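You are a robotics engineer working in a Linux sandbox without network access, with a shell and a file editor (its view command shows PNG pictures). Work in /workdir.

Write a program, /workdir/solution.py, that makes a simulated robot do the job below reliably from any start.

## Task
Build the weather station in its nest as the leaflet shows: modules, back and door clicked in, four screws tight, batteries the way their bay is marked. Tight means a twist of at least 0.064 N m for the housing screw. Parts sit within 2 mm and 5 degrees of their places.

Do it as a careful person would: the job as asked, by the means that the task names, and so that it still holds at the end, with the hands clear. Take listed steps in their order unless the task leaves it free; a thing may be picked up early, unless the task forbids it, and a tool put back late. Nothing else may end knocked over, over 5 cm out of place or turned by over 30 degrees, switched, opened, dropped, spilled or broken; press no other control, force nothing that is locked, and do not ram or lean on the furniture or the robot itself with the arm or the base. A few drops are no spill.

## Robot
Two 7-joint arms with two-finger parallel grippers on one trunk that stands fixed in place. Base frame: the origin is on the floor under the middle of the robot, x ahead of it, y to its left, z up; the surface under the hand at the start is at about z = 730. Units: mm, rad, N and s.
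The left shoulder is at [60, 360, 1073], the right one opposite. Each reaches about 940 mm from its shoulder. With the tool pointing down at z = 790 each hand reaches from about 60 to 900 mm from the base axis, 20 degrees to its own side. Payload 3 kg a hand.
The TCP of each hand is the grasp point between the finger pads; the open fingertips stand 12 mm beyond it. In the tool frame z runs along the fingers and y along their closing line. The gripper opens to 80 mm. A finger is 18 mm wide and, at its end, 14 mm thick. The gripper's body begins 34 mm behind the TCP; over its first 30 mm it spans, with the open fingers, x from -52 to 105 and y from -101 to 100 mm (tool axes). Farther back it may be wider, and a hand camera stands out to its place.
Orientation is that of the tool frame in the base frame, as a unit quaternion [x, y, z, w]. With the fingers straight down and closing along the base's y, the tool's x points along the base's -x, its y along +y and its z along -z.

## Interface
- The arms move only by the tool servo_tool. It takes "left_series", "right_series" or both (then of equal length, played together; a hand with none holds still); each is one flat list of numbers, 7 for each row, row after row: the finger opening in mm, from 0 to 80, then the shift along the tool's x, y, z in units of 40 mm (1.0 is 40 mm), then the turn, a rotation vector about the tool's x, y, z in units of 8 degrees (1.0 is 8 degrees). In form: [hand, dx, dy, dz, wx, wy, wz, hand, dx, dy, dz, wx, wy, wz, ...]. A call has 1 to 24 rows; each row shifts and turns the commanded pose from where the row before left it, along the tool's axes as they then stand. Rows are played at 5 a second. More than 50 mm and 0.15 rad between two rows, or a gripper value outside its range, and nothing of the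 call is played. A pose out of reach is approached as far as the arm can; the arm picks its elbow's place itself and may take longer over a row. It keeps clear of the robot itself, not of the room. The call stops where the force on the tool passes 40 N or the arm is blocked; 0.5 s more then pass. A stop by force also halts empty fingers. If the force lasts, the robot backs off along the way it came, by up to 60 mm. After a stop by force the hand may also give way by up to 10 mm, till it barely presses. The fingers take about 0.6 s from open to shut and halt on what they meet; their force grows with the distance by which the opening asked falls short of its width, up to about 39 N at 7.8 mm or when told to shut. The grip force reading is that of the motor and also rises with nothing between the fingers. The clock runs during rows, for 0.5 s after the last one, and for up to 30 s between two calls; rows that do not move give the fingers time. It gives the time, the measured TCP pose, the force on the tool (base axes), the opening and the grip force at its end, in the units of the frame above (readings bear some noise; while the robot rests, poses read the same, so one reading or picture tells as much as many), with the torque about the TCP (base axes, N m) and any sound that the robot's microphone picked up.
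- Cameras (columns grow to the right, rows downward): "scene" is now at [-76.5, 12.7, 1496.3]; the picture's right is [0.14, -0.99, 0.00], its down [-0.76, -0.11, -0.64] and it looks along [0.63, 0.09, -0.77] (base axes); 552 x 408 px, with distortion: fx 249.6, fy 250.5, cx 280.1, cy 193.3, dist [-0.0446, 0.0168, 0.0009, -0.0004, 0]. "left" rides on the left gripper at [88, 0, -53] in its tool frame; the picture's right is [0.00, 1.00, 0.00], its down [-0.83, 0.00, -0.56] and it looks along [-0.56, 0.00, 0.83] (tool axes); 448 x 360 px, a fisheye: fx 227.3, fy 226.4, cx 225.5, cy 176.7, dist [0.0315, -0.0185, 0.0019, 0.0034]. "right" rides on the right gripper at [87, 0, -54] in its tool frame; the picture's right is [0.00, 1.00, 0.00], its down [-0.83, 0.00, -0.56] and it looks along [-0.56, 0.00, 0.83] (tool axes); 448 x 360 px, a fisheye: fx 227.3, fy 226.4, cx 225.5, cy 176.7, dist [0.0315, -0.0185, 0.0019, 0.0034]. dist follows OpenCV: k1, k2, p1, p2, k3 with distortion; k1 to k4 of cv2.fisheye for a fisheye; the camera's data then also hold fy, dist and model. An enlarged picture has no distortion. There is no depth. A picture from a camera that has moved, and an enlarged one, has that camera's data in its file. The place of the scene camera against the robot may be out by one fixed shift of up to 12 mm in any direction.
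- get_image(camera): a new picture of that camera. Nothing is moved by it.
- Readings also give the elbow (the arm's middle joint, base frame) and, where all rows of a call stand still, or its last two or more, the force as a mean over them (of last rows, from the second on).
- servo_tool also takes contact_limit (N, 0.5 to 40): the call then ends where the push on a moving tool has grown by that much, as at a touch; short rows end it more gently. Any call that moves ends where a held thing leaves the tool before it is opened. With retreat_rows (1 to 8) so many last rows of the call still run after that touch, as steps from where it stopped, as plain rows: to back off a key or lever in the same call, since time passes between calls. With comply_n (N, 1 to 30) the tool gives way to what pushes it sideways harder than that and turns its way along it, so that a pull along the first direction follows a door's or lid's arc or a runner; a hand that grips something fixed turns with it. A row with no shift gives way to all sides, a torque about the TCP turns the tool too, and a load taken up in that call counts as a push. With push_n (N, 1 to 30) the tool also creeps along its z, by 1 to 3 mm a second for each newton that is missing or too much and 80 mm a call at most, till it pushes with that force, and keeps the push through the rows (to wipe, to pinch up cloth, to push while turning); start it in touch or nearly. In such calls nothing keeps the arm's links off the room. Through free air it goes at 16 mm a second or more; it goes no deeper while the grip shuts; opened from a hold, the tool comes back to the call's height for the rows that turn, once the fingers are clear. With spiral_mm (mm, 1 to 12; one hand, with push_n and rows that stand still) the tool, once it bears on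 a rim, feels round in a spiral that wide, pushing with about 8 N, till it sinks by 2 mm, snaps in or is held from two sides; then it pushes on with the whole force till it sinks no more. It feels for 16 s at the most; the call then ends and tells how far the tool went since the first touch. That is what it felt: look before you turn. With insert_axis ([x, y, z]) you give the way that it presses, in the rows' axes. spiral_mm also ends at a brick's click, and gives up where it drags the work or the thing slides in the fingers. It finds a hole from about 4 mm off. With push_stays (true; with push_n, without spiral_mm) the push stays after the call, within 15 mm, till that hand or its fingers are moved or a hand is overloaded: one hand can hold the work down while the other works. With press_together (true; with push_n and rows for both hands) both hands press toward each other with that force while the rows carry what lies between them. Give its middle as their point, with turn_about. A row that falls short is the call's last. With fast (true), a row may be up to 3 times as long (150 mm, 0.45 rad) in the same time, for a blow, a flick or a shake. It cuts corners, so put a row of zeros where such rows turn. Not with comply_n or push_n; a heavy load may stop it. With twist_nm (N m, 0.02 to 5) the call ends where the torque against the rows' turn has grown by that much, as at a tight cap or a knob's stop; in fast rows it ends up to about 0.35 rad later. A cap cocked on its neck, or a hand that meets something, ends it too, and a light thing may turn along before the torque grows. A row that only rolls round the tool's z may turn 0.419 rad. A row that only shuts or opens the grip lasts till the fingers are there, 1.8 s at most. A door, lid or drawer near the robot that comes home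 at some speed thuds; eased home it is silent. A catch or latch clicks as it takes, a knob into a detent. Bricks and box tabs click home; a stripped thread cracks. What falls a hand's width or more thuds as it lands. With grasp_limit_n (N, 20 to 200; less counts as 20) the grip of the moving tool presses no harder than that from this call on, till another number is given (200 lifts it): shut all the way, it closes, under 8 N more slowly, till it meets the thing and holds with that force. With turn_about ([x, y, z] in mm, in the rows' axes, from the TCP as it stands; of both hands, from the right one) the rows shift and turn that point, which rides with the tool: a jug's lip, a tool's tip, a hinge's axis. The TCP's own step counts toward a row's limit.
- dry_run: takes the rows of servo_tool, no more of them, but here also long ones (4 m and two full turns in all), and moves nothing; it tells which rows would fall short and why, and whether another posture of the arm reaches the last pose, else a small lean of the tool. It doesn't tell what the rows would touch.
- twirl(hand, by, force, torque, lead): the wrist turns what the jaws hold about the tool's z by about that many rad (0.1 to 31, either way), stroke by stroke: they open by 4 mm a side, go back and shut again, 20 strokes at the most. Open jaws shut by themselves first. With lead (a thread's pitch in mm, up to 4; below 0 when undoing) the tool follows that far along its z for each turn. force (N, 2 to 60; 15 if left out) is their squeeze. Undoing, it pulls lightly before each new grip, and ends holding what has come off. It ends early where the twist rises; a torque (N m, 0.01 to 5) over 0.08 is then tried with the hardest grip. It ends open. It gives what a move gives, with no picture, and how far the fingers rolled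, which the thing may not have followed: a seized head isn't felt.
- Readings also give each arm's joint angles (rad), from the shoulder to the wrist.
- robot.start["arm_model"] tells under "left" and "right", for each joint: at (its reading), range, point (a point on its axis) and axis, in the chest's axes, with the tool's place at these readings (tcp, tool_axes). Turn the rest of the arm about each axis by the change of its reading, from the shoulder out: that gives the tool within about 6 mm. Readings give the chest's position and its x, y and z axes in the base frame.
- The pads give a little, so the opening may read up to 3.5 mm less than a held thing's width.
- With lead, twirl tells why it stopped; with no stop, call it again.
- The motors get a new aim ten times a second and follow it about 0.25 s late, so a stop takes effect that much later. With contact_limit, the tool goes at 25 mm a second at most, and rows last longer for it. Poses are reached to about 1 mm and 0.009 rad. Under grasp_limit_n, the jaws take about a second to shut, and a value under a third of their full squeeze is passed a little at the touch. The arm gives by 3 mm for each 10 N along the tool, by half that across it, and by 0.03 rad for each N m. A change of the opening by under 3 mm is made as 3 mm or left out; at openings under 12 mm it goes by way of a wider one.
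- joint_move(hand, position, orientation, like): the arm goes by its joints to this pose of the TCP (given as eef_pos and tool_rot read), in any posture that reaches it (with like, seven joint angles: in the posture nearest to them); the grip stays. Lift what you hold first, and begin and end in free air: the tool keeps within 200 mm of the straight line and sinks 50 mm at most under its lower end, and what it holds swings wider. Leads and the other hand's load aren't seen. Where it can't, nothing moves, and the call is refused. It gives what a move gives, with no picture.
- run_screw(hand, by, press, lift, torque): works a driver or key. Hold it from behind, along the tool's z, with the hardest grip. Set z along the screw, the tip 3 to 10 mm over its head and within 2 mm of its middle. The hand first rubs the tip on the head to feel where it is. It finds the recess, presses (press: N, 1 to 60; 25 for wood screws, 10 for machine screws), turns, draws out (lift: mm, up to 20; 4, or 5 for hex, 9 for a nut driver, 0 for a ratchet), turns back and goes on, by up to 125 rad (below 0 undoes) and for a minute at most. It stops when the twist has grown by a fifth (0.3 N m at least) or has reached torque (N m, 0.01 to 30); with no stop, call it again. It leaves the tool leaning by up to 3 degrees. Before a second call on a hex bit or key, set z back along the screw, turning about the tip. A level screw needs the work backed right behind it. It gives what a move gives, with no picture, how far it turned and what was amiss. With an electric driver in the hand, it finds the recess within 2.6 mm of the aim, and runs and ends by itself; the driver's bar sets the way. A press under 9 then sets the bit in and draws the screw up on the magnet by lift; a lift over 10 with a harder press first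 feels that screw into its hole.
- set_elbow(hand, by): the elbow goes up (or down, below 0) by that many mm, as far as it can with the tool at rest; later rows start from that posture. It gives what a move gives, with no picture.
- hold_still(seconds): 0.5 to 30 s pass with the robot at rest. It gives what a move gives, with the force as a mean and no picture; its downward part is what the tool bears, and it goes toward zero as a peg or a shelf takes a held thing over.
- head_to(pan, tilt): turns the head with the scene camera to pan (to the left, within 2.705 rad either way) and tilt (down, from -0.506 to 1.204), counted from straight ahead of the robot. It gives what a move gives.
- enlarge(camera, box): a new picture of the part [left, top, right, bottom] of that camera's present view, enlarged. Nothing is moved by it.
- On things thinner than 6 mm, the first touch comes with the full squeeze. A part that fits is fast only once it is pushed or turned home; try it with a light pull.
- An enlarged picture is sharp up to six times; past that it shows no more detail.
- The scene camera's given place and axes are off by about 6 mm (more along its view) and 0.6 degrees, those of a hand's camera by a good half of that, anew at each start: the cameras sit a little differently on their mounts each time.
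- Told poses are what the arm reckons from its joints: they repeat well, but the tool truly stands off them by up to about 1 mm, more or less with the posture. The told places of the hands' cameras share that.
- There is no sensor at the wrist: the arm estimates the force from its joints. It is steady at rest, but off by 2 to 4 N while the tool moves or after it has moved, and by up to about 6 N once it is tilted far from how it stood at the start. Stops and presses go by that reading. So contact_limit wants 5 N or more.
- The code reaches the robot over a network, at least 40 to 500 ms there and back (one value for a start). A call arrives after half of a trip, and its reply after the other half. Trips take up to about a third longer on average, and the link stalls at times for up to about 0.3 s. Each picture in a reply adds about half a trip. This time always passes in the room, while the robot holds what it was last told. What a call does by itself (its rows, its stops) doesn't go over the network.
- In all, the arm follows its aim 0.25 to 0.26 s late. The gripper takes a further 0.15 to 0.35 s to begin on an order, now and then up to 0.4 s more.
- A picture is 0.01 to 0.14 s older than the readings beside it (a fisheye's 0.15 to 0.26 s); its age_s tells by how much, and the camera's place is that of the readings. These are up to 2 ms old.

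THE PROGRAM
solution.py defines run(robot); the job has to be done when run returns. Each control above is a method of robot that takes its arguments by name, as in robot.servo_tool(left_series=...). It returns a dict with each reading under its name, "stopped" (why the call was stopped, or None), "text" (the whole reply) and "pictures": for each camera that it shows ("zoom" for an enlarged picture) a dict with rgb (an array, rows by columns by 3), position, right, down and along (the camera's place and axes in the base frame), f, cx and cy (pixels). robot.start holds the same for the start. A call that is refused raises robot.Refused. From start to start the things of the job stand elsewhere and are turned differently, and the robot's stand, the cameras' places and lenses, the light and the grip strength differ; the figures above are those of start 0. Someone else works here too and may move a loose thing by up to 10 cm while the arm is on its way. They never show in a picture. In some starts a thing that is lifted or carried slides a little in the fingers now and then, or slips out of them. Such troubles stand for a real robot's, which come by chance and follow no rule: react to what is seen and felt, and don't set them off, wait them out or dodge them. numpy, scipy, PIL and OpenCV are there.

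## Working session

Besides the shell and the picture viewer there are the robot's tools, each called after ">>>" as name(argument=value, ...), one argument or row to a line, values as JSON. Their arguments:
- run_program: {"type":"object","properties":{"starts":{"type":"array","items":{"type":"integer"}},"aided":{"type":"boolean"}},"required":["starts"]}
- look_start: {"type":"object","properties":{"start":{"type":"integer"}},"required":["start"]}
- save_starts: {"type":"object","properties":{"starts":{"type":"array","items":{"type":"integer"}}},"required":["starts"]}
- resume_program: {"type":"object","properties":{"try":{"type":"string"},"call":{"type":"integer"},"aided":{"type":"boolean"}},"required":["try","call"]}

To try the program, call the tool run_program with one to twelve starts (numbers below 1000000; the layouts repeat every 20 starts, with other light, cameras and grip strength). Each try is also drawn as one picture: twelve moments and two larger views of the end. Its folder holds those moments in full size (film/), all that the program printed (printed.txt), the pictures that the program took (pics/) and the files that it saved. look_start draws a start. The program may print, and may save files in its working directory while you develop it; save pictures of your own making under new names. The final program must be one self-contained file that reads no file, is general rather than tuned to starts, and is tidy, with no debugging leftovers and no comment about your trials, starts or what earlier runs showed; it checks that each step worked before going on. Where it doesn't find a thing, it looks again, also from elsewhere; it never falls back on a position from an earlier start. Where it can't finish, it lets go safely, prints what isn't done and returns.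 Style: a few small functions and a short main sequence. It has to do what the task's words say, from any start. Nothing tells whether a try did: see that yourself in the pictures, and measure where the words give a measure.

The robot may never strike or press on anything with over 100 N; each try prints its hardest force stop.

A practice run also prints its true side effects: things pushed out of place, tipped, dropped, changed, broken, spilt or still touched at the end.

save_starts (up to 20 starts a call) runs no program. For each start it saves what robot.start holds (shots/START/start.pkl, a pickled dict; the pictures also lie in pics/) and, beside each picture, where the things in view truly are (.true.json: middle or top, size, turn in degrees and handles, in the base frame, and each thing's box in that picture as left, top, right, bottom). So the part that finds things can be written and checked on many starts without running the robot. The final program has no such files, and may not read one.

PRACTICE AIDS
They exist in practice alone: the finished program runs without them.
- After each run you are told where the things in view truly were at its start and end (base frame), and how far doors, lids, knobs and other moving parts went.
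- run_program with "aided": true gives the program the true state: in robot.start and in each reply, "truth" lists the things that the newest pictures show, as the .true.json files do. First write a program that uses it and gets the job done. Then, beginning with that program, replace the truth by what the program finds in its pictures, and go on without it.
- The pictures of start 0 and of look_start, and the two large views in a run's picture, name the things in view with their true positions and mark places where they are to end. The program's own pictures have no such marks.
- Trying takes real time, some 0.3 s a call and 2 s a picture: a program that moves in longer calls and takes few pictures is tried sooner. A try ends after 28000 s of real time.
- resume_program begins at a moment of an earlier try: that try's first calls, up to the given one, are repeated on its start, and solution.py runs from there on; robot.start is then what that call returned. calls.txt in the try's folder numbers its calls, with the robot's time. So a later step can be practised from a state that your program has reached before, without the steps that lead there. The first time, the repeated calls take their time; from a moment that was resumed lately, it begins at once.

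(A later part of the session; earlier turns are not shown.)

>>> run_program(
  starts=[203,207,209,210,211,219,214,216,217,218],
  aided=true,
)

```text
start 203: the program ran to its end; ended at 1661 s after 947 calls; force stops 0; side effects: none; picture: runs/054_start203/film.png
truly, at the start (base frame, mm): display glass middle [516.0, 200.0, 747.0], turned -90.0 degrees; backlight panel middle [600.0, 200.0, 747.0], turned -90.0 degrees; speaker middle [638.0, -434.0, 745.0], turned -113.0 degrees; main board middle [718.0, -345.0, 752.0], turned -90.0 degrees; key block middle [592.0, -415.0, 749.0], turned -157.0 degrees; radio module middle [733.0, -68.0, 745.0], turned 61.0 degrees; pressure module middle [443.0, -310.0, 744.0], turned -33.0 degrees; station back housing middle [718.0, 205.0, 750.0], turned -90.0 degrees; housing screw middle [518.0, 51.0, 750.0], turned -90.0 degrees; housing screw middle [518.0, 17.0, 750.0], turned -90.0 degrees; housing screw middle [521.0, -137.0, 741.0], turned -173.0 degrees; housing screw middle [534.0, -98.0, 741.0], turned -123.0 degrees; battery door middle [533.0, -310.0, 749.0], turned -90.0 degrees; black and copper battery middle [504.0, -482.0, 745.0], turned 176.0 degrees; black and copper battery middle [581.0, -304.0, 745.0], turned -76.0 degrees; battery cradle middle [523.0, -415.0, 742.0], turned -90.0 degrees
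truly, at the end (base frame, mm): display glass middle [516.0, 200.0, 747.0], turned -90.0 degrees; backlight panel middle [600.0, 200.0, 747.0], turned -90.0 degrees; speaker middle [638.0, -434.0, 745.0], turned -113.0 degrees; main board middle [718.0, -345.0, 752.0], turned -90.0 degrees; key block middle [592.0, -415.0, 749.0], turned -157.0 degrees; radio module middle [733.0, -68.0, 745.0], turned 61.0 degrees; pressure module middle [443.0, -310.0, 744.0], turned -33.0 degrees; station back housing middle [618.0, -76.0, 768.0], turned -90.0 degrees; housing screw middle [600.0, 30.0, 776.0], turned -104.0 degrees; housing screw middle [636.0, 30.0, 776.0], turned -103.0 degrees; housing screw middle [647.0, -172.0, 776.0], turned 116.0 degrees; housing screw middle [591.0, -172.0, 776.0], turned -48.0 degrees; battery door middle [618.0, -9.0, 781.0], turned -90.0 degrees; black and copper battery middle [627.0, -9.0, 770.0], turned -89.0 degrees; battery cradle middle [523.0, -415.0, 742.0], turned -90.0 degrees; cover rest middle [533.0, -310.0, 742.0], turned -90.0 degrees
#946 k15 The weather station is built.
#947 k15 real 1806 s, cpu 93 s, sim 1661 s

start 207: the program ran to its end; ended at 2327 s after 1123 calls; force stops 12, the hardest at 100 N; side effects: wx cover is still touched; picture: runs/054_start207/film.png
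truly, at the start (base frame, mm): display glass middle [516.0, 350.0, 747.0], turned -90.0 degrees; backlight panel middle [600.0, 350.0, 747.0], turned -90.0 degrees; speaker middle [623.0, -285.0, 745.0], turned -90.0 degrees; main board middle [718.0, -195.0, 752.0], turned -90.0 degrees; key block middle [623.0, -225.0, 749.0], turned -90.0 degrees; radio module middle [762.0, 93.0, 745.0], turned -33.0 degrees; pressure module middle [772.0, -27.0, 744.0], turned 145.0 degrees; station back housing middle [718.0, 355.0, 750.0], turned -90.0 degrees; housing screw middle [534.0, 15.0, 741.0], turned -140.0 degrees; housing screw middle [514.0, 59.0, 741.0], turned -99.0 degrees; housing screw middle [506.0, 11.0, 741.0], turned 174.0 degrees; housing screw middle [543.0, 142.0, 741.0], turned 167.0 degrees; battery door middle [533.0, -160.0, 749.0], turned -90.0 degrees; black and copper battery middle [455.0, -287.0, 745.0], turned 121.0 degrees; black and copper battery middle [445.0, -218.0, 745.0], turned 9.0 degrees; cover rest middle [533.0, -160.0, 742.0], turned -90.0 degrees
truly, at the end (base frame, mm): display glass middle [516.0, 350.0, 747.0], turned -90.0 degrees; backlight panel middle [600.0, 350.0, 747.0], turned -90.0 degrees; speaker middle [623.0, -285.0, 745.0], turned -90.0 degrees; main board middle [718.0, -195.0, 752.0], turned -90.0 degrees; key block middle [623.0, -244.0, 749.0], turned -94.0 degrees; radio module middle [762.0, 93.0, 745.0], turned -33.0 degrees; pressure module middle [772.0, -27.0, 744.0], turned 145.0 degrees; station back housing middle [629.0, -197.0, 775.0], turned -86.0 degrees; housing screw middle [663.0, -288.0, 796.0], turned -127.0 degrees; housing screw middle [639.0, -89.0, 769.0], turned -85.0 degrees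; housing screw middle [607.0, -292.0, 796.0], turned 95.0 degrees; battery door middle [624.0, -129.0, 779.0], turned -86.0 degrees; black and copper battery middle [615.0, -131.0, 768.0], turned -87.0 degrees; black and copper battery middle [633.0, -129.0, 768.0], turned -85.0 degrees; station front housing middle [629.0, -197.0, 769.0], turned -86.0 degrees; cover rest middle [533.0, -160.0, 742.0], turned -90.0 degrees
 one.
#1070 k14 Trying again: the left hand was stopped: stopped in row 2 (left hand): the force on the tool passed its limit at 69 N (the readings are from after the stop); the commanded pose is now the measured one.
#1076 k14 Trying again: the left hand was stopped: stopped in row 2 (left hand): the force on the tool passed its limit at 91 N (the readings are from after the stop); the commanded pose is now the measured one.
#1081 k14 Trying again: the left hand was stopped: stopped in row 2 (left hand): the force on the tool passed its limit at 72 N (the readings are from after the stop); the commanded pose is now the measured one.
#1086 k14 Trying again: the left hand was stopped: stopped in row 2 (left hand): the force on the tool passed its limit at 100 N (the readings are from after the stop); the commanded pose is now the measured one.
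#1091 k14 Trying again: the left hand was stopped: stopped in row 2 (left hand): the force on the tool passed its limit at 57 N (the readings are from after the stop); the commanded pose is now the measured one.
#1097 k14 Trying again: the left hand was stopped: stopped in row 2 (left hand): the force on the tool passed its limit at 81 N (the readings are from after the stop); the commanded pose is now the measured one.
#1102 k14 Trying again: the left hand was stopped: stopped in row 2 (left hand): the force on the tool passed its limit at 95 N (the readings are from after the stop); the commanded pose is now the measured one.
#1107 k14 Trying again: the left hand was stopped: stopped in row 2 (left hand): the force on the tool passed its limit at 74 N (the readings are from after the stop); the commanded pose is now the measured one.
#1112 k14 Trying again: the left hand was stopped: stopped in row 2 (left hand): the force on the tool passed its limit at 93 N (the readings are from after the stop); the commanded pose is now the measured one.
#1118 k14 Trying again: the left hand was stopped: stopped in row 2 (left hand): the force on the tool passed its limit at 87 N (the readings are from after the stop); the commanded pose is now the measured one.
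#1118 k14 Stopped, because it went wrong again and again. Not done: the batteries and the door.
#1123 k14 The hands are not parked, because the left hand was stopped: stopped in row 2 (left hand): the force on the tool passed its limit at 94 N (the readings are from after the stop); the commanded pose is now the measured one.
#1123 k14 real 2377 s, cpu 104 s, sim 2327 s

start 209: the program ran to its end; ended at 2246 s after 1390 calls; force stops 1, the hardest at 40 N; side effects: none; picture: runs/054_start209/film.png
truly, at the start (base frame, mm): display glass middle [466.0, 200.0, 747.0], turned -90.0 degrees; backlight panel middle [550.0, 200.0, 747.0], turned -90.0 degrees; speaker middle [590.0, -437.0, 745.0], turned 44.0 degrees; main board middle [668.0, -345.0, 752.0], turned -90.0 degrees; key block middle [573.0, -375.0, 749.0], turned -90.0 degrees; radio module middle [639.0, -243.0, 745.0], turned 51.0 degrees; pressure module middle [702.0, -70.0, 744.0], turned -157.0 degrees; station back housing middle [668.0, 205.0, 750.0], turned -90.0 degrees; housing screw middle [470.0, -82.0, 741.0], turned -68.0 degrees; housing screw middle [479.0, -137.0, 741.0], turned -100.0 degrees; battery door middle [483.0, -310.0, 749.0], turned -90.0 degrees; black and copper battery middle [417.0, -324.0, 745.0], turned 68.0 degrees; black and copper battery middle [411.0, -402.0, 745.0], turned -148.0 degrees; cover rest middle [483.0, -310.0, 742.0], turned -90.0 degrees; screw rack middle [468.0, 0.0, 743.0], turned 0.0 degrees; battery cradle middle [473.0, -415.0, 742.0], turned -90.0 degrees
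truly, at the end (base frame, mm): display glass middle [466.0, 200.0, 747.0], turned -90.0 degrees; backlight panel middle [550.0, 200.0, 747.0], turned -90.0 degrees; speaker middle [590.0, -437.0, 745.0], turned 44.0 degrees; main board middle [668.0, -345.0, 752.0], turned -90.0 degrees; key block middle [573.0, -375.0, 749.0], turned -90.0 degrees; radio module middle [639.0, -243.0, 745.0], turned 51.0 degrees; pressure module middle [702.0, -70.0, 744.0], turned -157.0 degrees; station back housing middle [570.0, -79.0, 768.0], turned -90.0 degrees; housing screw middle [588.0, 27.0, 776.0], turned -107.0 degrees; housing screw middle [552.0, 27.0, 776.0], turned 57.0 degrees; battery door middle [569.0, -12.0, 781.0], turned -90.0 degrees; black and copper battery middle [560.0, -12.0, 770.0], turned -91.0 degrees; black and copper battery middle [579.0, -12.0, 771.0], turned -90.0 degrees; battery cradle middle [473.0, -415.0, 742.0], turned -90.0 degrees; cover rest middle [483.0, -310.0, 742.0], turned -90.0 degrees; blue plug middle [624.0, -550.0, 736.0], turned 0.0 degrees
#223 k8 Trying again: the fingers have no room at the screw.
#343 k9 Trying again: the fingers have no room at the screw.
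#364 k9 Trying again: the fingers have no room at the screw.
#387 k9 Trying again: the fingers have no room at the screw.
#546 k10 Trying again: the fingers have no room at the screw.
#567 k10 Trying again: the fingers have no room at the screw.
#588 k10 Trying again: the fingers have no room at the screw.
#609 k10 Trying again: the fingers have no room at the screw.
#630 k10 Trying again: the fingers have no room at the screw.
#652 k10 Trying again: the fingers have no room at the screw.
#673 k10 Trying again: the fingers have no room at the screw.
#694 k10 Trying again: the fingers have no room at the screw.
#1202 k13 Trying again: the battery is not home.
#1228 k13 Trying again: the right hand was stopped: stopped in row 2 (right hand): the force on the tool passed its limit at 40 N (the readings are from after the stop); the commanded pose is now the measured one.
#1389 k15 The weather station is built.
#1390 k15 real 2296 s, cpu 130 s, sim 2246 s

start 210: the program ran to its end; ended at 1632 s after 1003 calls; force stops 12, the hardest at 128 N; side effects: wx cover is still touched; picture: runs/054_start210/film.png
truly, at the start (base frame, mm): display glass middle [516.0, 200.0, 747.0], turned -90.0 degrees; backlight panel middle [600.0, 200.0, 747.0], turned -90.0 degrees; speaker middle [638.0, -421.0, 745.0], turned 41.0 degrees; main board middle [718.0, -345.0, 752.0], turned -90.0 degrees; key block middle [623.0, -375.0, 749.0], turned -90.0 degrees; radio module middle [640.0, -478.0, 745.0], turned 89.0 degrees; pressure module middle [735.0, -178.0, 744.0], turned -56.0 degrees; station back housing middle [718.0, 205.0, 750.0], turned -90.0 degrees; battery door middle [533.0, -310.0, 749.0], turned -90.0 degrees; black and copper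 battery middle [455.0, -294.0, 745.0], turned 8.0 degrees; black and copper battery middle [583.0, -474.0, 745.0], turned 163.0 degrees; screw rack middle [518.0, 0.0, 743.0], turned 0.0 degrees; cover rest middle [533.0, -310.0, 742.0], turned -90.0 degrees; battery cradle middle [523.0, -415.0, 742.0], turned -90.0 degrees; glass rest middle [558.0, 200.0, 742.0], turned -90.0 degrees; station front housing middle [618.0, -75.0, 761.0], turned -90.0 degrees
truly, at the end (base frame, mm): display glass middle [516.0, 200.0, 747.0], turned -90.0 degrees; backlight panel middle [600.0, 200.0, 747.0], turned -90.0 degrees; speaker middle [638.0, -421.0, 745.0], turned 41.0 degrees; main board middle [718.0, -345.0, 752.0], turned -90.0 degrees; key block middle [623.0, -375.0, 749.0], turned -90.0 degrees; radio module middle [640.0, -478.0, 745.0], turned 89.0 degrees; pressure module middle [735.0, -178.0, 744.0], turned -56.0 degrees; station back housing middle [466.0, -282.0, 765.0], turned -117.0 degrees; battery door middle [497.0, -223.0, 779.0], turned -117.0 degrees; black and copper battery middle [488.0, -219.0, 769.0], turned -116.0 degrees; black and copper battery middle [504.0, -227.0, 767.0], turned -117.0 degrees; station front housing middle [465.0, -282.0, 759.0], turned -117.0 degrees; cross screwdriver middle [462.0, -158.0, 753.0], turned -93.0 degrees; cover rest middle [533.0, -310.0, 742.0], turned -90.0 degrees; light blue kit board middle [598.0, -75.0, 734.0], turned -90.0 degrees; battery cradle middle [523.0, -415.0, 742.0], turned -90.0 degrees
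14 Trying again: the right hand was stopped: stopped in row 2 (right hand): the force on the tool passed its limit at 72 N (the readings are from after the stop); the commanded pose is now the measured one.
#958 k14 Trying again: the right hand was stopped: stopped in row 2 (right hand): the force on the tool passed its limit at 76 N (the readings are from after the stop); the commanded pose is now the measured one.
#963 k14 Trying again: the right hand was stopped: stopped in row 2 (right hand): the force on the tool passed its limit at 63 N (the readings are from after the stop); the commanded pose is now the measured one.
#968 k14 Trying again: the right hand was stopped: stopped in row 2 (right hand): the force on the tool passed its limit at 65 N (the readings are from after the stop); the commanded pose is now the measured one.
#973 k14 Trying again: the right hand was stopped: stopped in row 2 (right hand): the force on the tool passed its limit at 92 N (the readings are from after the stop); the commanded pose is now the measured one.
#978 k14 Trying again: the right hand was stopped: stopped in row 2 (right hand): the force on the tool passed its limit at 119 N (the readings are from after the stop); the commanded pose is now the measured one.
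#983 k14 Trying again: the right hand was stopped: stopped in row 2 (right hand): the force on the tool passed its limit at 118 N (the readings are from after the stop); the commanded pose is now the measured one.
#988 k14 Trying again: the right hand was stopped: stopped in row 2 (right hand): the force on the tool passed its limit at 73 N (the readings are from after the stop); the commanded pose is now the measured one.
#993 k14 Trying again: the right hand was stopped: stopped in row 2 (right hand): the force on the tool passed its limit at 60 N (the readings are from after the stop); the commanded pose is now the measured one.
#998 k14 Trying again: the right hand was stopped: stopped in row 2 (right hand): the force on the tool passed its limit at 128 N (the readings are from after the stop); the commanded pose is now the measured one.
#998 k14 Stopped, because it went wrong again and again. Not done: the batteries and the door.
#1003 k14 The hands are not parked, because the right hand was stopped: stopped in row 2 (right hand): the force on the tool passed its limit at 95 N (the readings are from after the stop); the commanded pose is now the measured one.
#1003 k14 real 1875 s, cpu 92 s, sim 1632 s

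start 211: the program ran to its end; ended at 1727 s after 1021 calls; force stops 0; side effects: none; picture: runs/054_start211/film.png
truly, at the start (base frame, mm): display glass middle [516.0, 350.0, 747.0], turned -90.0 degrees; backlight panel middle [600.0, 350.0, 747.0], turned -90.0 degrees; speaker middle [561.0, -217.0, 745.0], turned 8.0 degrees; main board middle [718.0, -195.0, 752.0], turned -90.0 degrees; key block middle [642.0, -266.0, 749.0], turned -128.0 degrees; radio module middle [443.0, -173.0, 745.0], turned 69.0 degrees; pressure module middle [531.0, -105.0, 744.0], turned -27.0 degrees; station back housing middle [718.0, 355.0, 750.0], turned -90.0 degrees; battery door middle [533.0, -160.0, 749.0], turned -90.0 degrees; black and copper battery middle [554.0, -348.0, 742.0], turned 61.0 degrees; black and copper battery middle [700.0, -307.0, 745.0], turned 67.0 degrees; screw rack middle [518.0, 150.0, 743.0], turned 0.0 degrees; glass rest middle [558.0, 350.0, 742.0], turned -90.0 degrees; station front housing middle [618.0, 75.0, 761.0], turned -90.0 degrees; assembly nest middle [618.0, 75.0, 746.0], turned -90.0 degrees; light blue kit board middle [598.0, 75.0, 734.0], turned -90.0 degrees
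truly, at the end (base frame, mm): display glass middle [516.0, 350.0, 747.0], turned -90.0 degrees; backlight panel middle [600.0, 350.0, 747.0], turned -90.0 degrees; speaker middle [561.0, -217.0, 745.0], turned 8.0 degrees; main board middle [718.0, -195.0, 752.0], turned -90.0 degrees; key block middle [642.0, -266.0, 749.0], turned -128.0 degrees; radio module middle [443.0, -173.0, 745.0], turned 69.0 degrees; pressure module middle [531.0, -105.0, 744.0], turned -27.0 degrees; station back housing middle [619.0, 76.0, 768.0], turned -90.0 degrees; housing screw middle [601.0, 182.0, 776.0], turned -58.0 degrees; housing screw middle [637.0, 182.0, 776.0], turned -114.0 degrees; housing screw middle [590.0, -19.0, 776.0], turned 80.0 degrees; housing screw middle [646.0, -20.0, 776.0], turned 112.0 degrees; battery door middle [619.0, 143.0, 781.0], turned -90.0 degrees; black and copper battery middle [628.0, 143.0, 770.0], turned -89.0 degrees; black and copper battery middle [610.0, 143.0, 770.0], turned -90.0 degrees; glass rest middle [558.0, 350.0, 742.0], turned -90.0 degrees
#1020 k15 The weather station is built.
#1021 k15 real 1811 s, cpu 100 s, sim 1727 s

start 219: the program ran to its end; ended at 1886 s after 1085 calls; force stops 0; side effects: none; picture: runs/054_start219/film.png
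truly, at the start (base frame, mm): display glass middle [516.0, 250.0, 747.0], turned -90.0 degrees; backlight panel middle [600.0, 250.0, 747.0], turned -90.0 degrees; speaker middle [623.0, -385.0, 745.0], turned -90.0 degrees; main board middle [718.0, -295.0, 752.0], turned -90.0 degrees; key block middle [594.0, -324.0, 749.0], turned -148.0 degrees; radio module middle [763.0, 64.0, 745.0], turned -79.0 degrees; pressure module middle [423.0, -405.0, 744.0], turned 159.0 degrees; station back housing middle [718.0, 255.0, 750.0], turned -90.0 degrees; housing screw middle [535.0, -97.0, 741.0], turned -179.0 degrees; housing screw middle [521.0, -131.0, 741.0], turned 28.0 degrees; battery door middle [533.0, -260.0, 749.0], turned -90.0 degrees; black and copper battery middle [743.0, -182.0, 745.0], turned 78.0 degrees; black and copper battery middle [458.0, -279.0, 745.0], turned 31.0 degrees; screw rack middle [518.0, 50.0, 743.0], turned 0.0 degrees; battery cradle middle [523.0, -365.0, 742.0], turned -90.0 degrees; glass rest middle [558.0, 250.0, 742.0], turned -90.0 degrees
truly, at the end (base frame, mm): display glass middle [516.0, 250.0, 747.0], turned -90.0 degrees; backlight panel middle [600.0, 250.0, 747.0], turned -90.0 degrees; speaker middle [623.0, -385.0, 745.0], turned -90.0 degrees; main board middle [718.0, -295.0, 752.0], turned -90.0 degrees; key block middle [594.0, -324.0, 749.0], turned -148.0 degrees; radio module middle [763.0, 64.0, 745.0], turned -79.0 degrees; pressure module middle [423.0, -405.0, 744.0], turned 159.0 degrees; station back housing middle [618.0, -26.0, 768.0], turned -90.0 degrees; housing screw middle [600.0, 80.0, 776.0], turned -97.0 degrees; housing screw middle [590.0, -122.0, 776.0], turned 158.0 degrees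; housing screw middle [636.0, 80.0, 776.0], turned -159.0 degrees; battery door middle [618.0, 41.0, 781.0], turned -90.0 degrees; black and copper battery middle [609.0, 41.0, 770.0], turned -90.0 degrees; black and copper battery middle [627.0, 41.0, 770.0], turned -89.0 degrees; battery cradle middle [523.0, -365.0, 742.0], turned -90.0 degrees; blue plug middle [674.0, -500.0, 736.0], turned 0.0 degrees
#364 k8 Trying again: the screw does not go in.
#1084 k15 The weather station is built.
#1085 k15 real 1964 s, cpu 93 s, sim 1886 s

start 214: the program ran to its end; ended at 2402 s after 1327 calls; force stops 1, the hardest at 43 N; side effects: none; picture: runs/054_start214/film.png
truly, at the start (base frame, mm): display glass middle [466.0, 300.0, 747.0], turned -90.0 degrees; backlight panel middle [550.0, 300.0, 747.0], turned -90.0 degrees; speaker middle [573.0, -335.0, 745.0], turned -90.0 degrees; main board middle [668.0, -245.0, 752.0], turned -90.0 degrees; key block middle [573.0, -275.0, 749.0], turned -90.0 degrees; radio module middle [471.0, -149.0, 745.0], turned -119.0 degrees; pressure module middle [403.0, -221.0, 744.0], turned -116.0 degrees; station back housing middle [668.0, 305.0, 750.0], turned -90.0 degrees; housing screw middle [468.0, 151.0, 750.0], turned -90.0 degrees; housing screw middle [491.0, 94.0, 741.0], turned 144.0 degrees; housing screw middle [460.0, -3.0, 741.0], turned -171.0 degrees; housing screw middle [468.0, 49.0, 750.0], turned -90.0 degrees; battery door middle [483.0, -210.0, 749.0], turned -90.0 degrees; black and copper battery middle [370.0, -275.0, 745.0], turned 85.0 degrees; black and copper battery middle [403.0, -361.0, 745.0], turned -13.0 degrees; glass rest middle [508.0, 300.0, 742.0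], turned -90.0 degrees
truly, at the end (base frame, mm): display glass middle [466.0, 300.0, 747.0], turned -90.0 degrees; backlight panel middle [550.0, 300.0, 747.0], turned -90.0 degrees; speaker middle [573.0, -335.0, 745.0], turned -90.0 degrees; main board middle [668.0, -245.0, 752.0], turned -90.0 degrees; key block middle [571.0, -176.0, 749.0], turned 155.0 degrees; radio module middle [484.0, -106.0, 745.0], turned -128.0 degrees; station back housing middle [569.0, 23.0, 768.0], turned -90.0 degrees; housing screw middle [541.0, -73.0, 776.0], turned -95.0 degrees; housing screw middle [597.0, -73.0, 776.0], turned 105.0 degrees; housing screw middle [587.0, 129.0, 776.0], turned 80.0 degrees; housing screw middle [551.0, 129.0, 776.0], turned -100.0 degrees; battery door middle [483.0, -210.0, 749.0], turned -90.0 degrees; black and copper battery middle [370.0, -275.0, 745.0], turned 85.0 degrees; black and copper battery middle [560.0, 86.0, 778.0], turned -90.0 degrees; station front housing middle [569.0, 23.0, 761.0], turned -90.0 degrees; assembly nest middle [569.0, 23.0, 746.0], turned -90.0 degrees
#795 k12 Trying again: the fingers have no room at the battery.
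#896 k12 Trying again: the battery is not home.
#922 k12 Trying again: the battery was not gripped.
#1030 k12 Trying again: the battery was not gripped.
#1097 k12 Trying again: the battery is no longer where it was.
#1223 k12 Trying again: the battery has slid in the fingers.
#1328 k12 dev cap
#1328 k12 real 2383 s, cpu 228 s, sim 2402 s

start 216: the program ran to its end; ended at 1749 s after 1106 calls; force stops 0; side effects: none; picture: runs/054_start216/film.png
truly, at the start (base frame, mm): display glass middle [466.0, 250.0, 747.0], turned -90.0 degrees; backlight panel middle [550.0, 250.0, 747.0], turned -90.0 degrees; speaker middle [597.0, -380.0, 745.0], turned -175.0 degrees; main board middle [668.0, -295.0, 752.0], turned -90.0 degrees; key block middle [573.0, -325.0, 749.0], turned -90.0 degrees; radio module middle [722.0, -115.0, 745.0], turned 0.0 degrees; pressure module middle [673.0, -52.0, 744.0], turned -39.0 degrees; station back housing middle [668.0, 255.0, 750.0], turned -90.0 degrees; housing screw middle [492.0, 92.0, 741.0], turned 128.0 degrees; housing screw middle [483.0, -65.0, 741.0], turned -43.0 degrees; housing screw middle [475.0, -97.0, 741.0], turned 106.0 degrees; housing screw middle [454.0, -70.0, 741.0], turned 161.0 degrees; battery door middle [483.0, -260.0, 749.0], turned -90.0 degrees; black and copper battery middle [621.0, -433.0, 745.0], turned 49.0 degrees; black and copper battery middle [584.0, -236.0, 745.0], turned -55.0 degrees; cover rest middle [483.0, -260.0, 742.0], turned -90.0 degrees
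truly, at the end (base frame, mm): display glass middle [466.0, 250.0, 747.0], turned -90.0 degrees; backlight panel middle [550.0, 250.0, 747.0], turned -90.0 degrees; speaker middle [597.0, -380.0, 745.0], turned -175.0 degrees; main board middle [668.0, -295.0, 752.0], turned -90.0 degrees; key block middle [573.0, -325.0, 749.0], turned -90.0 degrees; radio module middle [722.0, -115.0, 745.0], turned 0.0 degrees; pressure module middle [673.0, -52.0, 744.0], turned -39.0 degrees; station back housing middle [570.0, -29.0, 768.0], turned -90.0 degrees; housing screw middle [588.0, 77.0, 776.0], turned 74.0 degrees; housing screw middle [597.0, -125.0, 776.0], turned 83.0 degrees; housing screw middle [541.0, -125.0, 776.0], turned 90.0 degrees; housing screw middle [552.0, 77.0, 776.0], turned -20.0 degrees; battery door middle [570.0, 38.0, 781.0], turned -90.0 degrees; black and copper battery middle [579.0, 38.0, 771.0], turned -89.0 degrees; black and copper battery middle [561.0, 38.0, 770.0], turned -91.0 degrees; battery cradle middle [473.0, -365.0, 742.0], turned -90.0 degrees
#1104 k15 The weather station is built.
#1106 k15 real 1953 s, cpu 98 s, sim 1749 s

start 217: the program ran to its end; ended at 2160 s after 1149 calls; force stops 12, the hardest at 111 N; side effects: wx cover is still touched; picture: runs/054_start217/film.png
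truly, at the start (base frame, mm): display glass middle [516.0, 400.0, 747.0], turned -90.0 degrees; backlight panel middle [600.0, 400.0, 747.0], turned -90.0 degrees; speaker middle [623.0, -235.0, 745.0], turned -90.0 degrees; main board middle [718.0, -145.0, 752.0], turned -90.0 degrees; key block middle [603.0, -191.0, 749.0], turned -126.0 degrees; radio module middle [724.0, 158.0, 745.0], turned 54.0 degrees; pressure module middle [547.0, -29.0, 744.0], turned -121.0 degrees; station back housing middle [718.0, 405.0, 750.0], turned -90.0 degrees; housing screw middle [516.0, 54.0, 741.0], turned -67.0 degrees; housing screw middle [544.0, 207.0, 741.0], turned -92.0 degrees; battery door middle [533.0, -110.0, 749.0], turned -90.0 degrees; black and copper battery middle [466.0, -246.0, 745.0], turned 132.0 degrees; black and copper battery middle [465.0, -142.0, 745.0], turned 109.0 degrees; glass rest middle [558.0, 400.0, 742.0], turned -90.0 degrees; screw rack middle [518.0, 200.0, 743.0], turned 0.0 degrees; cover rest middle [533.0, -110.0, 742.0], turned -90.0 degrees
truly, at the end (base frame, mm): display glass middle [516.0, 400.0, 747.0], turned -90.0 degrees; backlight panel middle [600.0, 400.0, 747.0], turned -90.0 degrees; speaker middle [623.0, -235.0, 745.0], turned -90.0 degrees; main board middle [718.0, -145.0, 752.0], turned -90.0 degrees; key block middle [595.0, -208.0, 749.0], turned -103.0 degrees; radio module middle [724.0, 158.0, 745.0], turned 54.0 degrees; pressure module middle [547.0, -29.0, 744.0], turned -121.0 degrees; station back housing middle [628.0, -142.0, 774.0], turned -83.0 degrees; housing screw middle [611.0, -239.0, 794.0], turned -100.0 degrees; housing screw middle [667.0, -233.0, 793.0], turned 114.0 degrees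; battery door middle [619.0, -75.0, 779.0], turned -83.0 degrees; black and copper battery middle [610.0, -77.0, 768.0], turned -84.0 degrees; black and copper battery middle [628.0, -75.0, 768.0], turned -82.0 degrees; station front housing middle [628.0, -143.0, 767.0], turned -83.0 degrees; cover rest middle [533.0, -110.0, 742.0], turned -90.0 degrees; circuit board rest middle [718.0, -145.0, 742.0], turned -90.0 degrees
one.
#1098 k14 Trying again: the left hand was stopped: stopped in row 2 (left hand): the force on the tool passed its limit at 64 N (the readings are from after the stop); the commanded pose is now the measured one.
#1103 k14 Trying again: the left hand was stopped: stopped in row 2 (left hand): the force on the tool passed its limit at 66 N (the readings are from after the stop); the commanded pose is now the measured one.
#1108 k14 Trying again: the left hand was stopped: stopped in row 2 (left hand): the force on the tool passed its limit at 86 N (the readings are from after the stop); the commanded pose is now the measured one.
#1114 k14 Trying again: the left hand was stopped: stopped in row 2 (left hand): the force on the tool passed its limit at 82 N (the readings are from after the stop); the commanded pose is now the measured one.
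#1119 k14 Trying again: the left hand was stopped: stopped in row 2 (left hand): the force on the tool passed its limit at 84 N (the readings are from after the stop); the commanded pose is now the measured one.
#1124 k14 Trying again: the left hand was stopped: stopped in row 2 (left hand): the force on the tool passed its limit at 107 N (the readings are from after the stop); the commanded pose is now the measured one.
#1129 k14 Trying again: the left hand was stopped: stopped in row 2 (left hand): the force on the tool passed its limit at 95 N (the readings are from after the stop); the commanded pose is now the measured one.
#1134 k14 Trying again: the left hand was stopped: stopped in row 2 (left hand): the force on the tool passed its limit at 73 N (the readings are from after the stop); the commanded pose is now the measured one.
#1139 k14 Trying again: the left hand was stopped: stopped in row 2 (left hand): the force on the tool passed its limit at 74 N (the readings are from after the stop); the commanded pose is now the measured one.
#1144 k14 Trying again: the left hand was stopped: stopped in row 2 (left hand): the force on the tool passed its limit at 111 N (the readings are from after the stop); the commanded pose is now the measured one.
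#1144 k14 Stopped, because it went wrong again and again. Not done: the batteries and the door.
#1149 k14 The hands are not parked, because the left hand was stopped: stopped in row 2 (left hand): the force on the tool passed its limit at 57 N (the readings are from after the stop); the commanded pose is now the measured one.
#1149 k14 real 2294 s, cpu 109 s, sim 2160 s

start 218: the program ran to its end; ended at 1621 s after 979 calls; force stops 0; side effects: none; picture: runs/054_start218/film.png
truly, at the start (base frame, mm): display glass middle [566.0, 400.0, 747.0], turned -90.0 degrees; backlight panel middle [650.0, 400.0, 747.0], turned -90.0 degrees; speaker middle [664.0, -239.0, 745.0], turned 85.0 degrees; main board middle [768.0, -145.0, 752.0], turned -90.0 degrees; key block middle [673.0, -175.0, 749.0], turned -90.0 degrees; radio module middle [785.0, 50.0, 745.0], turned -94.0 degrees; pressure module middle [702.0, -107.0, 744.0], turned 115.0 degrees; station back housing middle [768.0, 405.0, 750.0], turned -90.0 degrees; housing screw middle [568.0, 251.0, 750.0], turned -90.0 degrees; housing screw middle [568.0, 217.0, 750.0], turned -90.0 degrees; housing screw middle [572.0, 33.0, 741.0], turned -129.0 degrees; housing screw middle [568.0, 149.0, 750.0], turned -90.0 degrees; battery door middle [583.0, -110.0, 749.0], turned -90.0 degrees; black and copper battery middle [633.0, -315.0, 737.0], turned 164.0 degrees; black and copper battery middle [558.0, -314.0, 737.0], turned -135.0 degrees; cover rest middle [583.0, -110.0, 742.0], turned -90.0 degrees
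truly, at the end (base frame, mm): display glass middle [566.0, 400.0, 747.0], turned -90.0 degrees; backlight panel middle [650.0, 400.0, 747.0], turned -90.0 degrees; speaker middle [664.0, -239.0, 745.0], turned 85.0 degrees; main board middle [768.0, -145.0, 752.0], turned -90.0 degrees; key block middle [673.0, -175.0, 749.0], turned -90.0 degrees; radio module middle [785.0, 50.0, 745.0], turned -94.0 degrees; pressure module middle [702.0, -107.0, 744.0], turned 115.0 degrees; station back housing middle [669.0, 125.0, 768.0], turned -90.0 degrees; housing screw middle [651.0, 231.0, 776.0], turned -98.0 degrees; housing screw middle [687.0, 231.0, 776.0], turned -101.0 degrees; battery door middle [669.0, 192.0, 781.0], turned -90.0 degrees; black and copper battery middle [678.0, 192.0, 770.0], turned -90.0 degrees; black and copper battery middle [660.0, 192.0, 770.0], turned -89.0 degrees; glass rest middle [608.0, 400.0, 742.0], turned -90.0 degrees; battery cradle middle [573.0, -215.0, 742.0], turned -90.0 degrees; screw rack middle [568.0, 200.0, 743.0], turned 0.0 degrees
#978 k15 The weather station is built.
#979 k15 real 1788 s, cpu 99 s, sim 1621 s
```

```bash
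cd /workdir && ls && wc -l src/*.py && cat dev/lg.sh && ls runs | tail -15
```

```text
build.py
dev
pics
runs
shots
solution.py
src
src_bak1
src_bak2
start0
truth.txt
   73 src/a_poses.py
   98 src/b_shapes.py
  284 src/c_vision.py
  107 src/d_parts.py
  283 src/e_robot.py
  182 src/f_find.py
  268 src/g_handle.py
  152 src/h_job.py
 1447 total
#!/bin/bash
# lg.sh RUN FROM TO : log lines between two call numbers
grep -v "try q\|head matches" /workdir/runs/$1/log.txt | sed 's/ state .*//' | awk -v a=${2:-0} -v b=${3:-99999} '{n=substr($1,2)+0; if(n>=a&&n<=b)print}' | cut -c1-${4:-200}
053_start207
053_start209
053_start210
053_start211
053_start219
054_start203
054_start207
054_start209
054_start210
054_start211
054_start214
054_start216
054_start217
054_start218
054_start219
```

```bash
cd /workdir && cat src/g_handle.py
```

```text
# ------------------------------------------------- handling things

@dataclass
class Way:
    """A way to pick a part up; placer is the arm that will then fit it, if it needn't be shifted first."""
    part: Part
    shape: list
    pose: np.ndarray
    grip: Grip
    arm: Arm
    pitch: float
    placer: Arm = None

    @property
    def tool(self):
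        tips = self.pose @ self.grip.tips
        corner = 9 * abs(np.sin(np.radians(self.pitch)))
        return at(z=corner) @ hand_at(tips[:3, 3], yaw_of(tips)) @ turn(y=self.pitch) @ at(z=-TIP)

    @property
    def last_grip(self):
        return self.grip if self.grip.role == "fit" else self.part.grips[0]


def placing_tool(arm, part, held, goal):
    """The tool's pose that brings a part held like this to the goal, the easiest way round."""
    turns = (0, 180) if part.spin <= 180 else (0,)
    return min((goal @ turn(z=yaw) @ inv(held) for yaw in turns), key=arm.twist)


def planned_tool(arm, way, goal):
    return placing_tool(arm, way.part, at(z=TIP) @ inv(way.last_grip.tips), goal)


def shifting_grips(seen):
    """Grips from above all round a part, whichever way it lies."""
    corners = apply(seen.pose, corners_of(seen.shape))
    heading = np.degrees(np.arctan2(seen.pose[1, 0], seen.pose[0, 0]))
    for yaw in range(0, 360, 10):
        frame = hand_at((*seen.middle[:2], corners[:, 2].min() + 1), heading + yaw)
        seen_from_hand = apply(inv(frame), corners)
        length, width, height = np.ptp(seen_from_hand, axis=0)
        for along in np.linspace(-1, 1, 5) * (0.3 * length + 2) if width < 70 else []:
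            tips = frame @ at(along, seen_from_hand[:, 1].min() + width / 2)
            yield Grip("shift", inv(seen.pose) @ tips, 0, width + 9, max(height - 4, 1.5))


def ways_to_take(cell, part, seen, goal):
    grips = [(grip, spin) for grip in part.grips for spin in range(0, 360, part.spin)]
    for (grip, spin), arm in itertools.product(grips + [(grip, 0) for grip in shifting_grips(seen)], cell.arms):
        pose = seen.pose @ turn(z=spin)
        upright = -(pose @ grip.tips)[2, 2]
        ways = (Way(part, seen.shape, pose, grip, arm, pitch) for pitch in (0, 10, -10, 20, -20, 30, -30))
        if way := upright > 0.9 and next((way for way in ways if arm.reaches(way.tool)), None):
            placer, least = {"fit": (arm, 0.99), "pass": (arm.other, 0.96)}.get(grip.role, (None, 2))
            if upright > least and not way.pitch and placer.reaches(planned_tool(placer, way, goal)):
                way.placer = placer
            yield way


def crowding(way, views):
    """The share of the room for the fingers that other things take up; they are wider further up."""
    cell, gap = way.arm.cell, way.grip.opening / 2
    tips, knuckles = (apply(way.tool, [(x, side * (gap + y), z) for x in range(-10, 11, 5) for y in span for side in (-1, 1)])
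                      for span, z in ((range(-1, 16, 2), TIP), (range(0, 43, 6), -6)))
    bottom = apply(way.pose, corners_of(way.shape))[:, 2].min()
    if bottom < MAT + 4 and in_nest(cell, tips, 6).any():
        return 0.5
    for name, other in cell.last_seen.items():
        points = apply(inv(other.pose), knuckles)
        if name != way.part.name and any(((points > solid.corners.min(0)) & (points < solid.corners.max(0))).all(1).any()
                                         for solid in other.shape):
            return 0.5
    low = [colour for colour, top in (("wood", 0), ("mat", MAT), ("cream", MAT + 10)) if top < bottom + 4]
    return 1 - share_of(views, tips, *low)


def effort(way, views, goals):
    """Lower for ways that lead straight to the goals, with room for the fingers and an easy wrist."""
    tool, placer, cell = way.tool, way.placer, way.arm.cell
    failures = sum(norm((tool - other)[:3, 3]) < 6 and abs(tool[:3, 1] @ other[:3, 1]) > 0.95 for other in cell.blocked)
    cost = 6 * np.sqrt(crowding(way, views)) + 3 * failures + abs(way.pitch) / 20 + (way.arm.twist(tool) / 180) ** 4
    if not placer:
        off_middle = norm((apply(tool, (0, 0, TIP)) - middle_of(way.shape, way.pose))[:2])
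        return cost + 2 + way.arm.stretch(tool) / 1000 + way.grip.opening / 100 + off_middle / 25
    ends = [planned_tool(placer, way, goal) for goal in goals]
    return (cost + (placer.twist(ends[0]) / 180) ** 4 + max(map(placer.stretch, [tool, *ends])) / 1000
            + 0.5 * np.mean([not placer.reaches(end) for end in ends]))


def choose(cell, part, goals):
    """Finds a part and a way to bring it to the first goal; if it lies badly, it is laid down elsewhere first."""
    for _ in range(4):
        seen, views = find(cell, part)
        ways = list(ways_to_take(cell, part, seen, goals[0]))
        if not ways:
            raise Lost(f"the {part.name} lies where no hand can take it")
        way = min(ways, key=lambda way: effort(way, views, goals))
        if way.placer and not in_nest(cell, seen.middle):
            return way
        spots = free_spots(cell, part, seen.pose)
        take(way)
        lay_aside(way.arm, spots)
    raise Trouble(f"the {part.name} can't be brought to lie well")


def take(way):
    """Measures the part anew from where the hand will grip it, and lifts it."""
    arm, part = way.arm, way.part
    arm.grip(way.grip.opening)
    views = close_views(arm, way.shape, way.pose, yaw_of(way.tool))
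    way.pose, quality = fit(views, way.shape, way.pose, leeway(way.shape) * 0.6)
    if quality < 0.25:
        raise Trouble(f"the {part.name} is no longer where it was")
    arm.travel(arm.over(way.tool))
    arm.cell.blocked.append(way.tool)
    if arm.lower(way.tool, np.ptp(apply(way.pose, corners_of(part.shape))[:, 2]) + 10) > way.grip.slack:
        raise Trouble(f"the fingers have no room at the {part.name}")
    arm.close_on(part, way.grip, way.pose)
    arm.cell.blocked.pop()
    arm.cell.first_taken.setdefault(part.name, way)
    arm.rise()
    arm.check_load()


def free_spots(cell, part, pose=None):
    """Spots of bare mat, each with the room that there is round it."""
    cell.park()
    view = cell.head.look(apply(cell.station, [(x, y, -7) for x in (-190, 150) for y in (-420, 420)]), 60)
    if pose is not None:
        view.hide(part.shape, pose)
    radius = extent(part.shape)[1] + 35
    near = np.array([(x, y, 0) for x, y in itertools.product(np.linspace(-radius, radius, 41), repeat=2)
                     if np.hypot(x, y) < radius])
    spots = [apply(cell.station, (x, y, -7)) for x in range(-150, 101, 25) for y in range(-375, 376, 25)]
    return [(spot, share_of([view], spot + near, "mat")) for spot in spots]


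def set_down(arm, spots):
    """Lays the load on the freest spot that both hands reach."""
    def tool_at(spot):
        tool = hand_at(spot, arm.easy_yaw(at(*spot))) @ turn(y=np.clip(-rotvec(arm.load.slip)[1], -18, 18))
        return at(z=arm.overhang(tool)) @ tool

    def cost(choice):
        stretch = max(hand.stretch(tool_at(choice[0])) for hand in arm.cell.arms)
        return -choice[1] + max(stretch - 600, 0) / 10000 + (stretch > 690)

    lay(arm, tool_at(min(spots, key=cost)[0]))


def lay(arm, tool):
    """Lowers the load till it lies, about where the tool has this pose, and lets go."""
    arm.travel(arm.over(tool))
    arm.lower(at(z=-2) @ tool, 14)
    let_go(arm)
    arm.rise()


def let_go(arm):
    arm.cell.last_seen[arm.load.part.name] = Sighting(arm.load.part.shape, arm.pose @ arm.load.pose)
    arm.release()


def hand_over(giver, grip):
    """The hand with the grip for passing is held level; the other one meets it from above, or from across."""
    taker, part = giver.other, giver.load.part
    level_arm, level_grip = (taker, grip) if grip.role == "pass" else (giver, giver.load.grip)
    level = turn(x=-90 * level_arm.side) @ hand_at((0, 0, 0), -90 * level_arm.side)
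    meeting = at(giver.cell.station[0, 3] - 100, 0, 930) @ level @ inv(level_grip.tips)
    giver.travel(meeting @ inv(giver.load.pose))
    giver.move(meeting @ inv(giver.load.pose))
    pose = giver.pose @ giver.load.pose
    tool = pose @ grip.tips @ at(z=-TIP)
    taker.grip(grip.opening)
    taker.travel(tool @ at(z=-60))
    try:
        if taker.lower(tool, 20, -tool[:3, 2]) > grip.slack:
            raise Trouble(f"the fingers have no room at the {part.name}")
        taker.close_on(part, grip, pose)
        giver.release()
    finally:
        empty = giver if taker.load else taker
        empty.go(empty.pose @ at(x=8))
        empty.go(empty.pose @ at(z=-60))
        empty.park()


def fetch(way):
    take(way)
    if way.placer is not way.arm:
        hand_over(way.arm, way.last_grip)


def put_back(arm):
    """Lays the load down where it lay at first."""
    way = arm.cell.first_taken[arm.load.part.name]
    arm.check_load()
    if (arm.load.grip.role, way.grip.role) == ("fit", "pass"):
        hand_over(arm, way.grip)
        arm = arm.other
    lay(arm, way.pose @ inv(arm.load.pose))


def lay_aside(arm, spots=None):
    """Long things go back where they came from, small ones onto a free spot."""
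    if is_long(arm.load.part.shape) and arm.cell.first_taken[arm.load.part.name].placer:
        put_back(arm)
    else:
        set_down(arm, spots or free_spots(arm.cell, arm.load.part))


def bring_over(arm, goal):
    """Carries the load over its goal; gives the tool's pose that puts it there.

    The load is checked askew, so that the edges of the housing aren't taken for its own."""
    part = arm.load.part
    tool = placing_tool(arm, part, arm.load.pose, goal)
    arm.travel(arm.over(min((tool @ turn(z=yaw) for yaw in (-15, 15)), key=arm.twist)))
    clear = arm.check_load()
    slip = arm.load.slip
    if not clear or abs(slip[0, 3]) > 5 or abs(slip[2, 3]) > 3 or norm(rotvec(slip)) > 7:
        raise Trouble(f"the {part.name} has slid in the fingers")
    tool = placing_tool(arm, part, arm.load.pose, goal)
    arm.go(arm.over(tool))
    return tool


def insert(arm, goal):
    """Lowers the load into its seat and lets go; where it is held up, it is lifted and aimed anew."""
    part = arm.load.part
    for aside in [(0, 0)] * 2 + disc(0.8)[::6] + disc(1.6)[2::4]:
        if arm.lower(at(*aside, part.stop - 1.5) @ bring_over(arm, goal), 16) - 1.5 < part.slack:
            return arm.release()
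    raise Trouble(f"the {part.name} does not go in")


def click_home(arm, tips):
    """Presses a part home with the shut fingers."""
    tool = min((tips @ turn(z=yaw) @ at(z=-TIP) for yaw in (0, 180)), key=arm.twist)
    arm.rise()
    arm.grip(0)
    arm.travel(arm.over(tool))
    arm.lower(tool, 12)
    arm.press()


def thread(arm, goal):
    """Turns a screw most of the way in with the fingers, three quarters of a turn at a time."""
    start = hand_at(goal[:3, 3] + (14.5 + TIP) * UP, arm.easy_yaw(goal) + 135)
    for _ in range(6):
        arm.go(start, unwind=True)
        arm.grip(0)
        if not 4.5 < arm.width < 9:
            raise Trouble("the screw does not stand in its hole")
        arm.roll(270, 15)
        arm.release()
        arm.roll(-wrap(yaw_of(start) - yaw_of(arm.pose), 135), 23)


def offset_from_seat(arm, part, goal, yaw):
    """How far the part is seen to lie from its goal, in mm; it must be there, and lie square."""
    arm.rise()
    arm.grip(50)
    pose, quality = fit(close_views(arm, part.shape, goal, yaw), part.shape, goal, np.array([2, 2, 1.5, 1, 1, 2]))
    if quality < 0.25 or norm(rotvec(inv(goal) @ pose)) > 4:
        raise Trouble(f"the {part.name} is not in its seat")
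    return middle_of(part.shape, pose) - middle_of(part.shape, goal)
```

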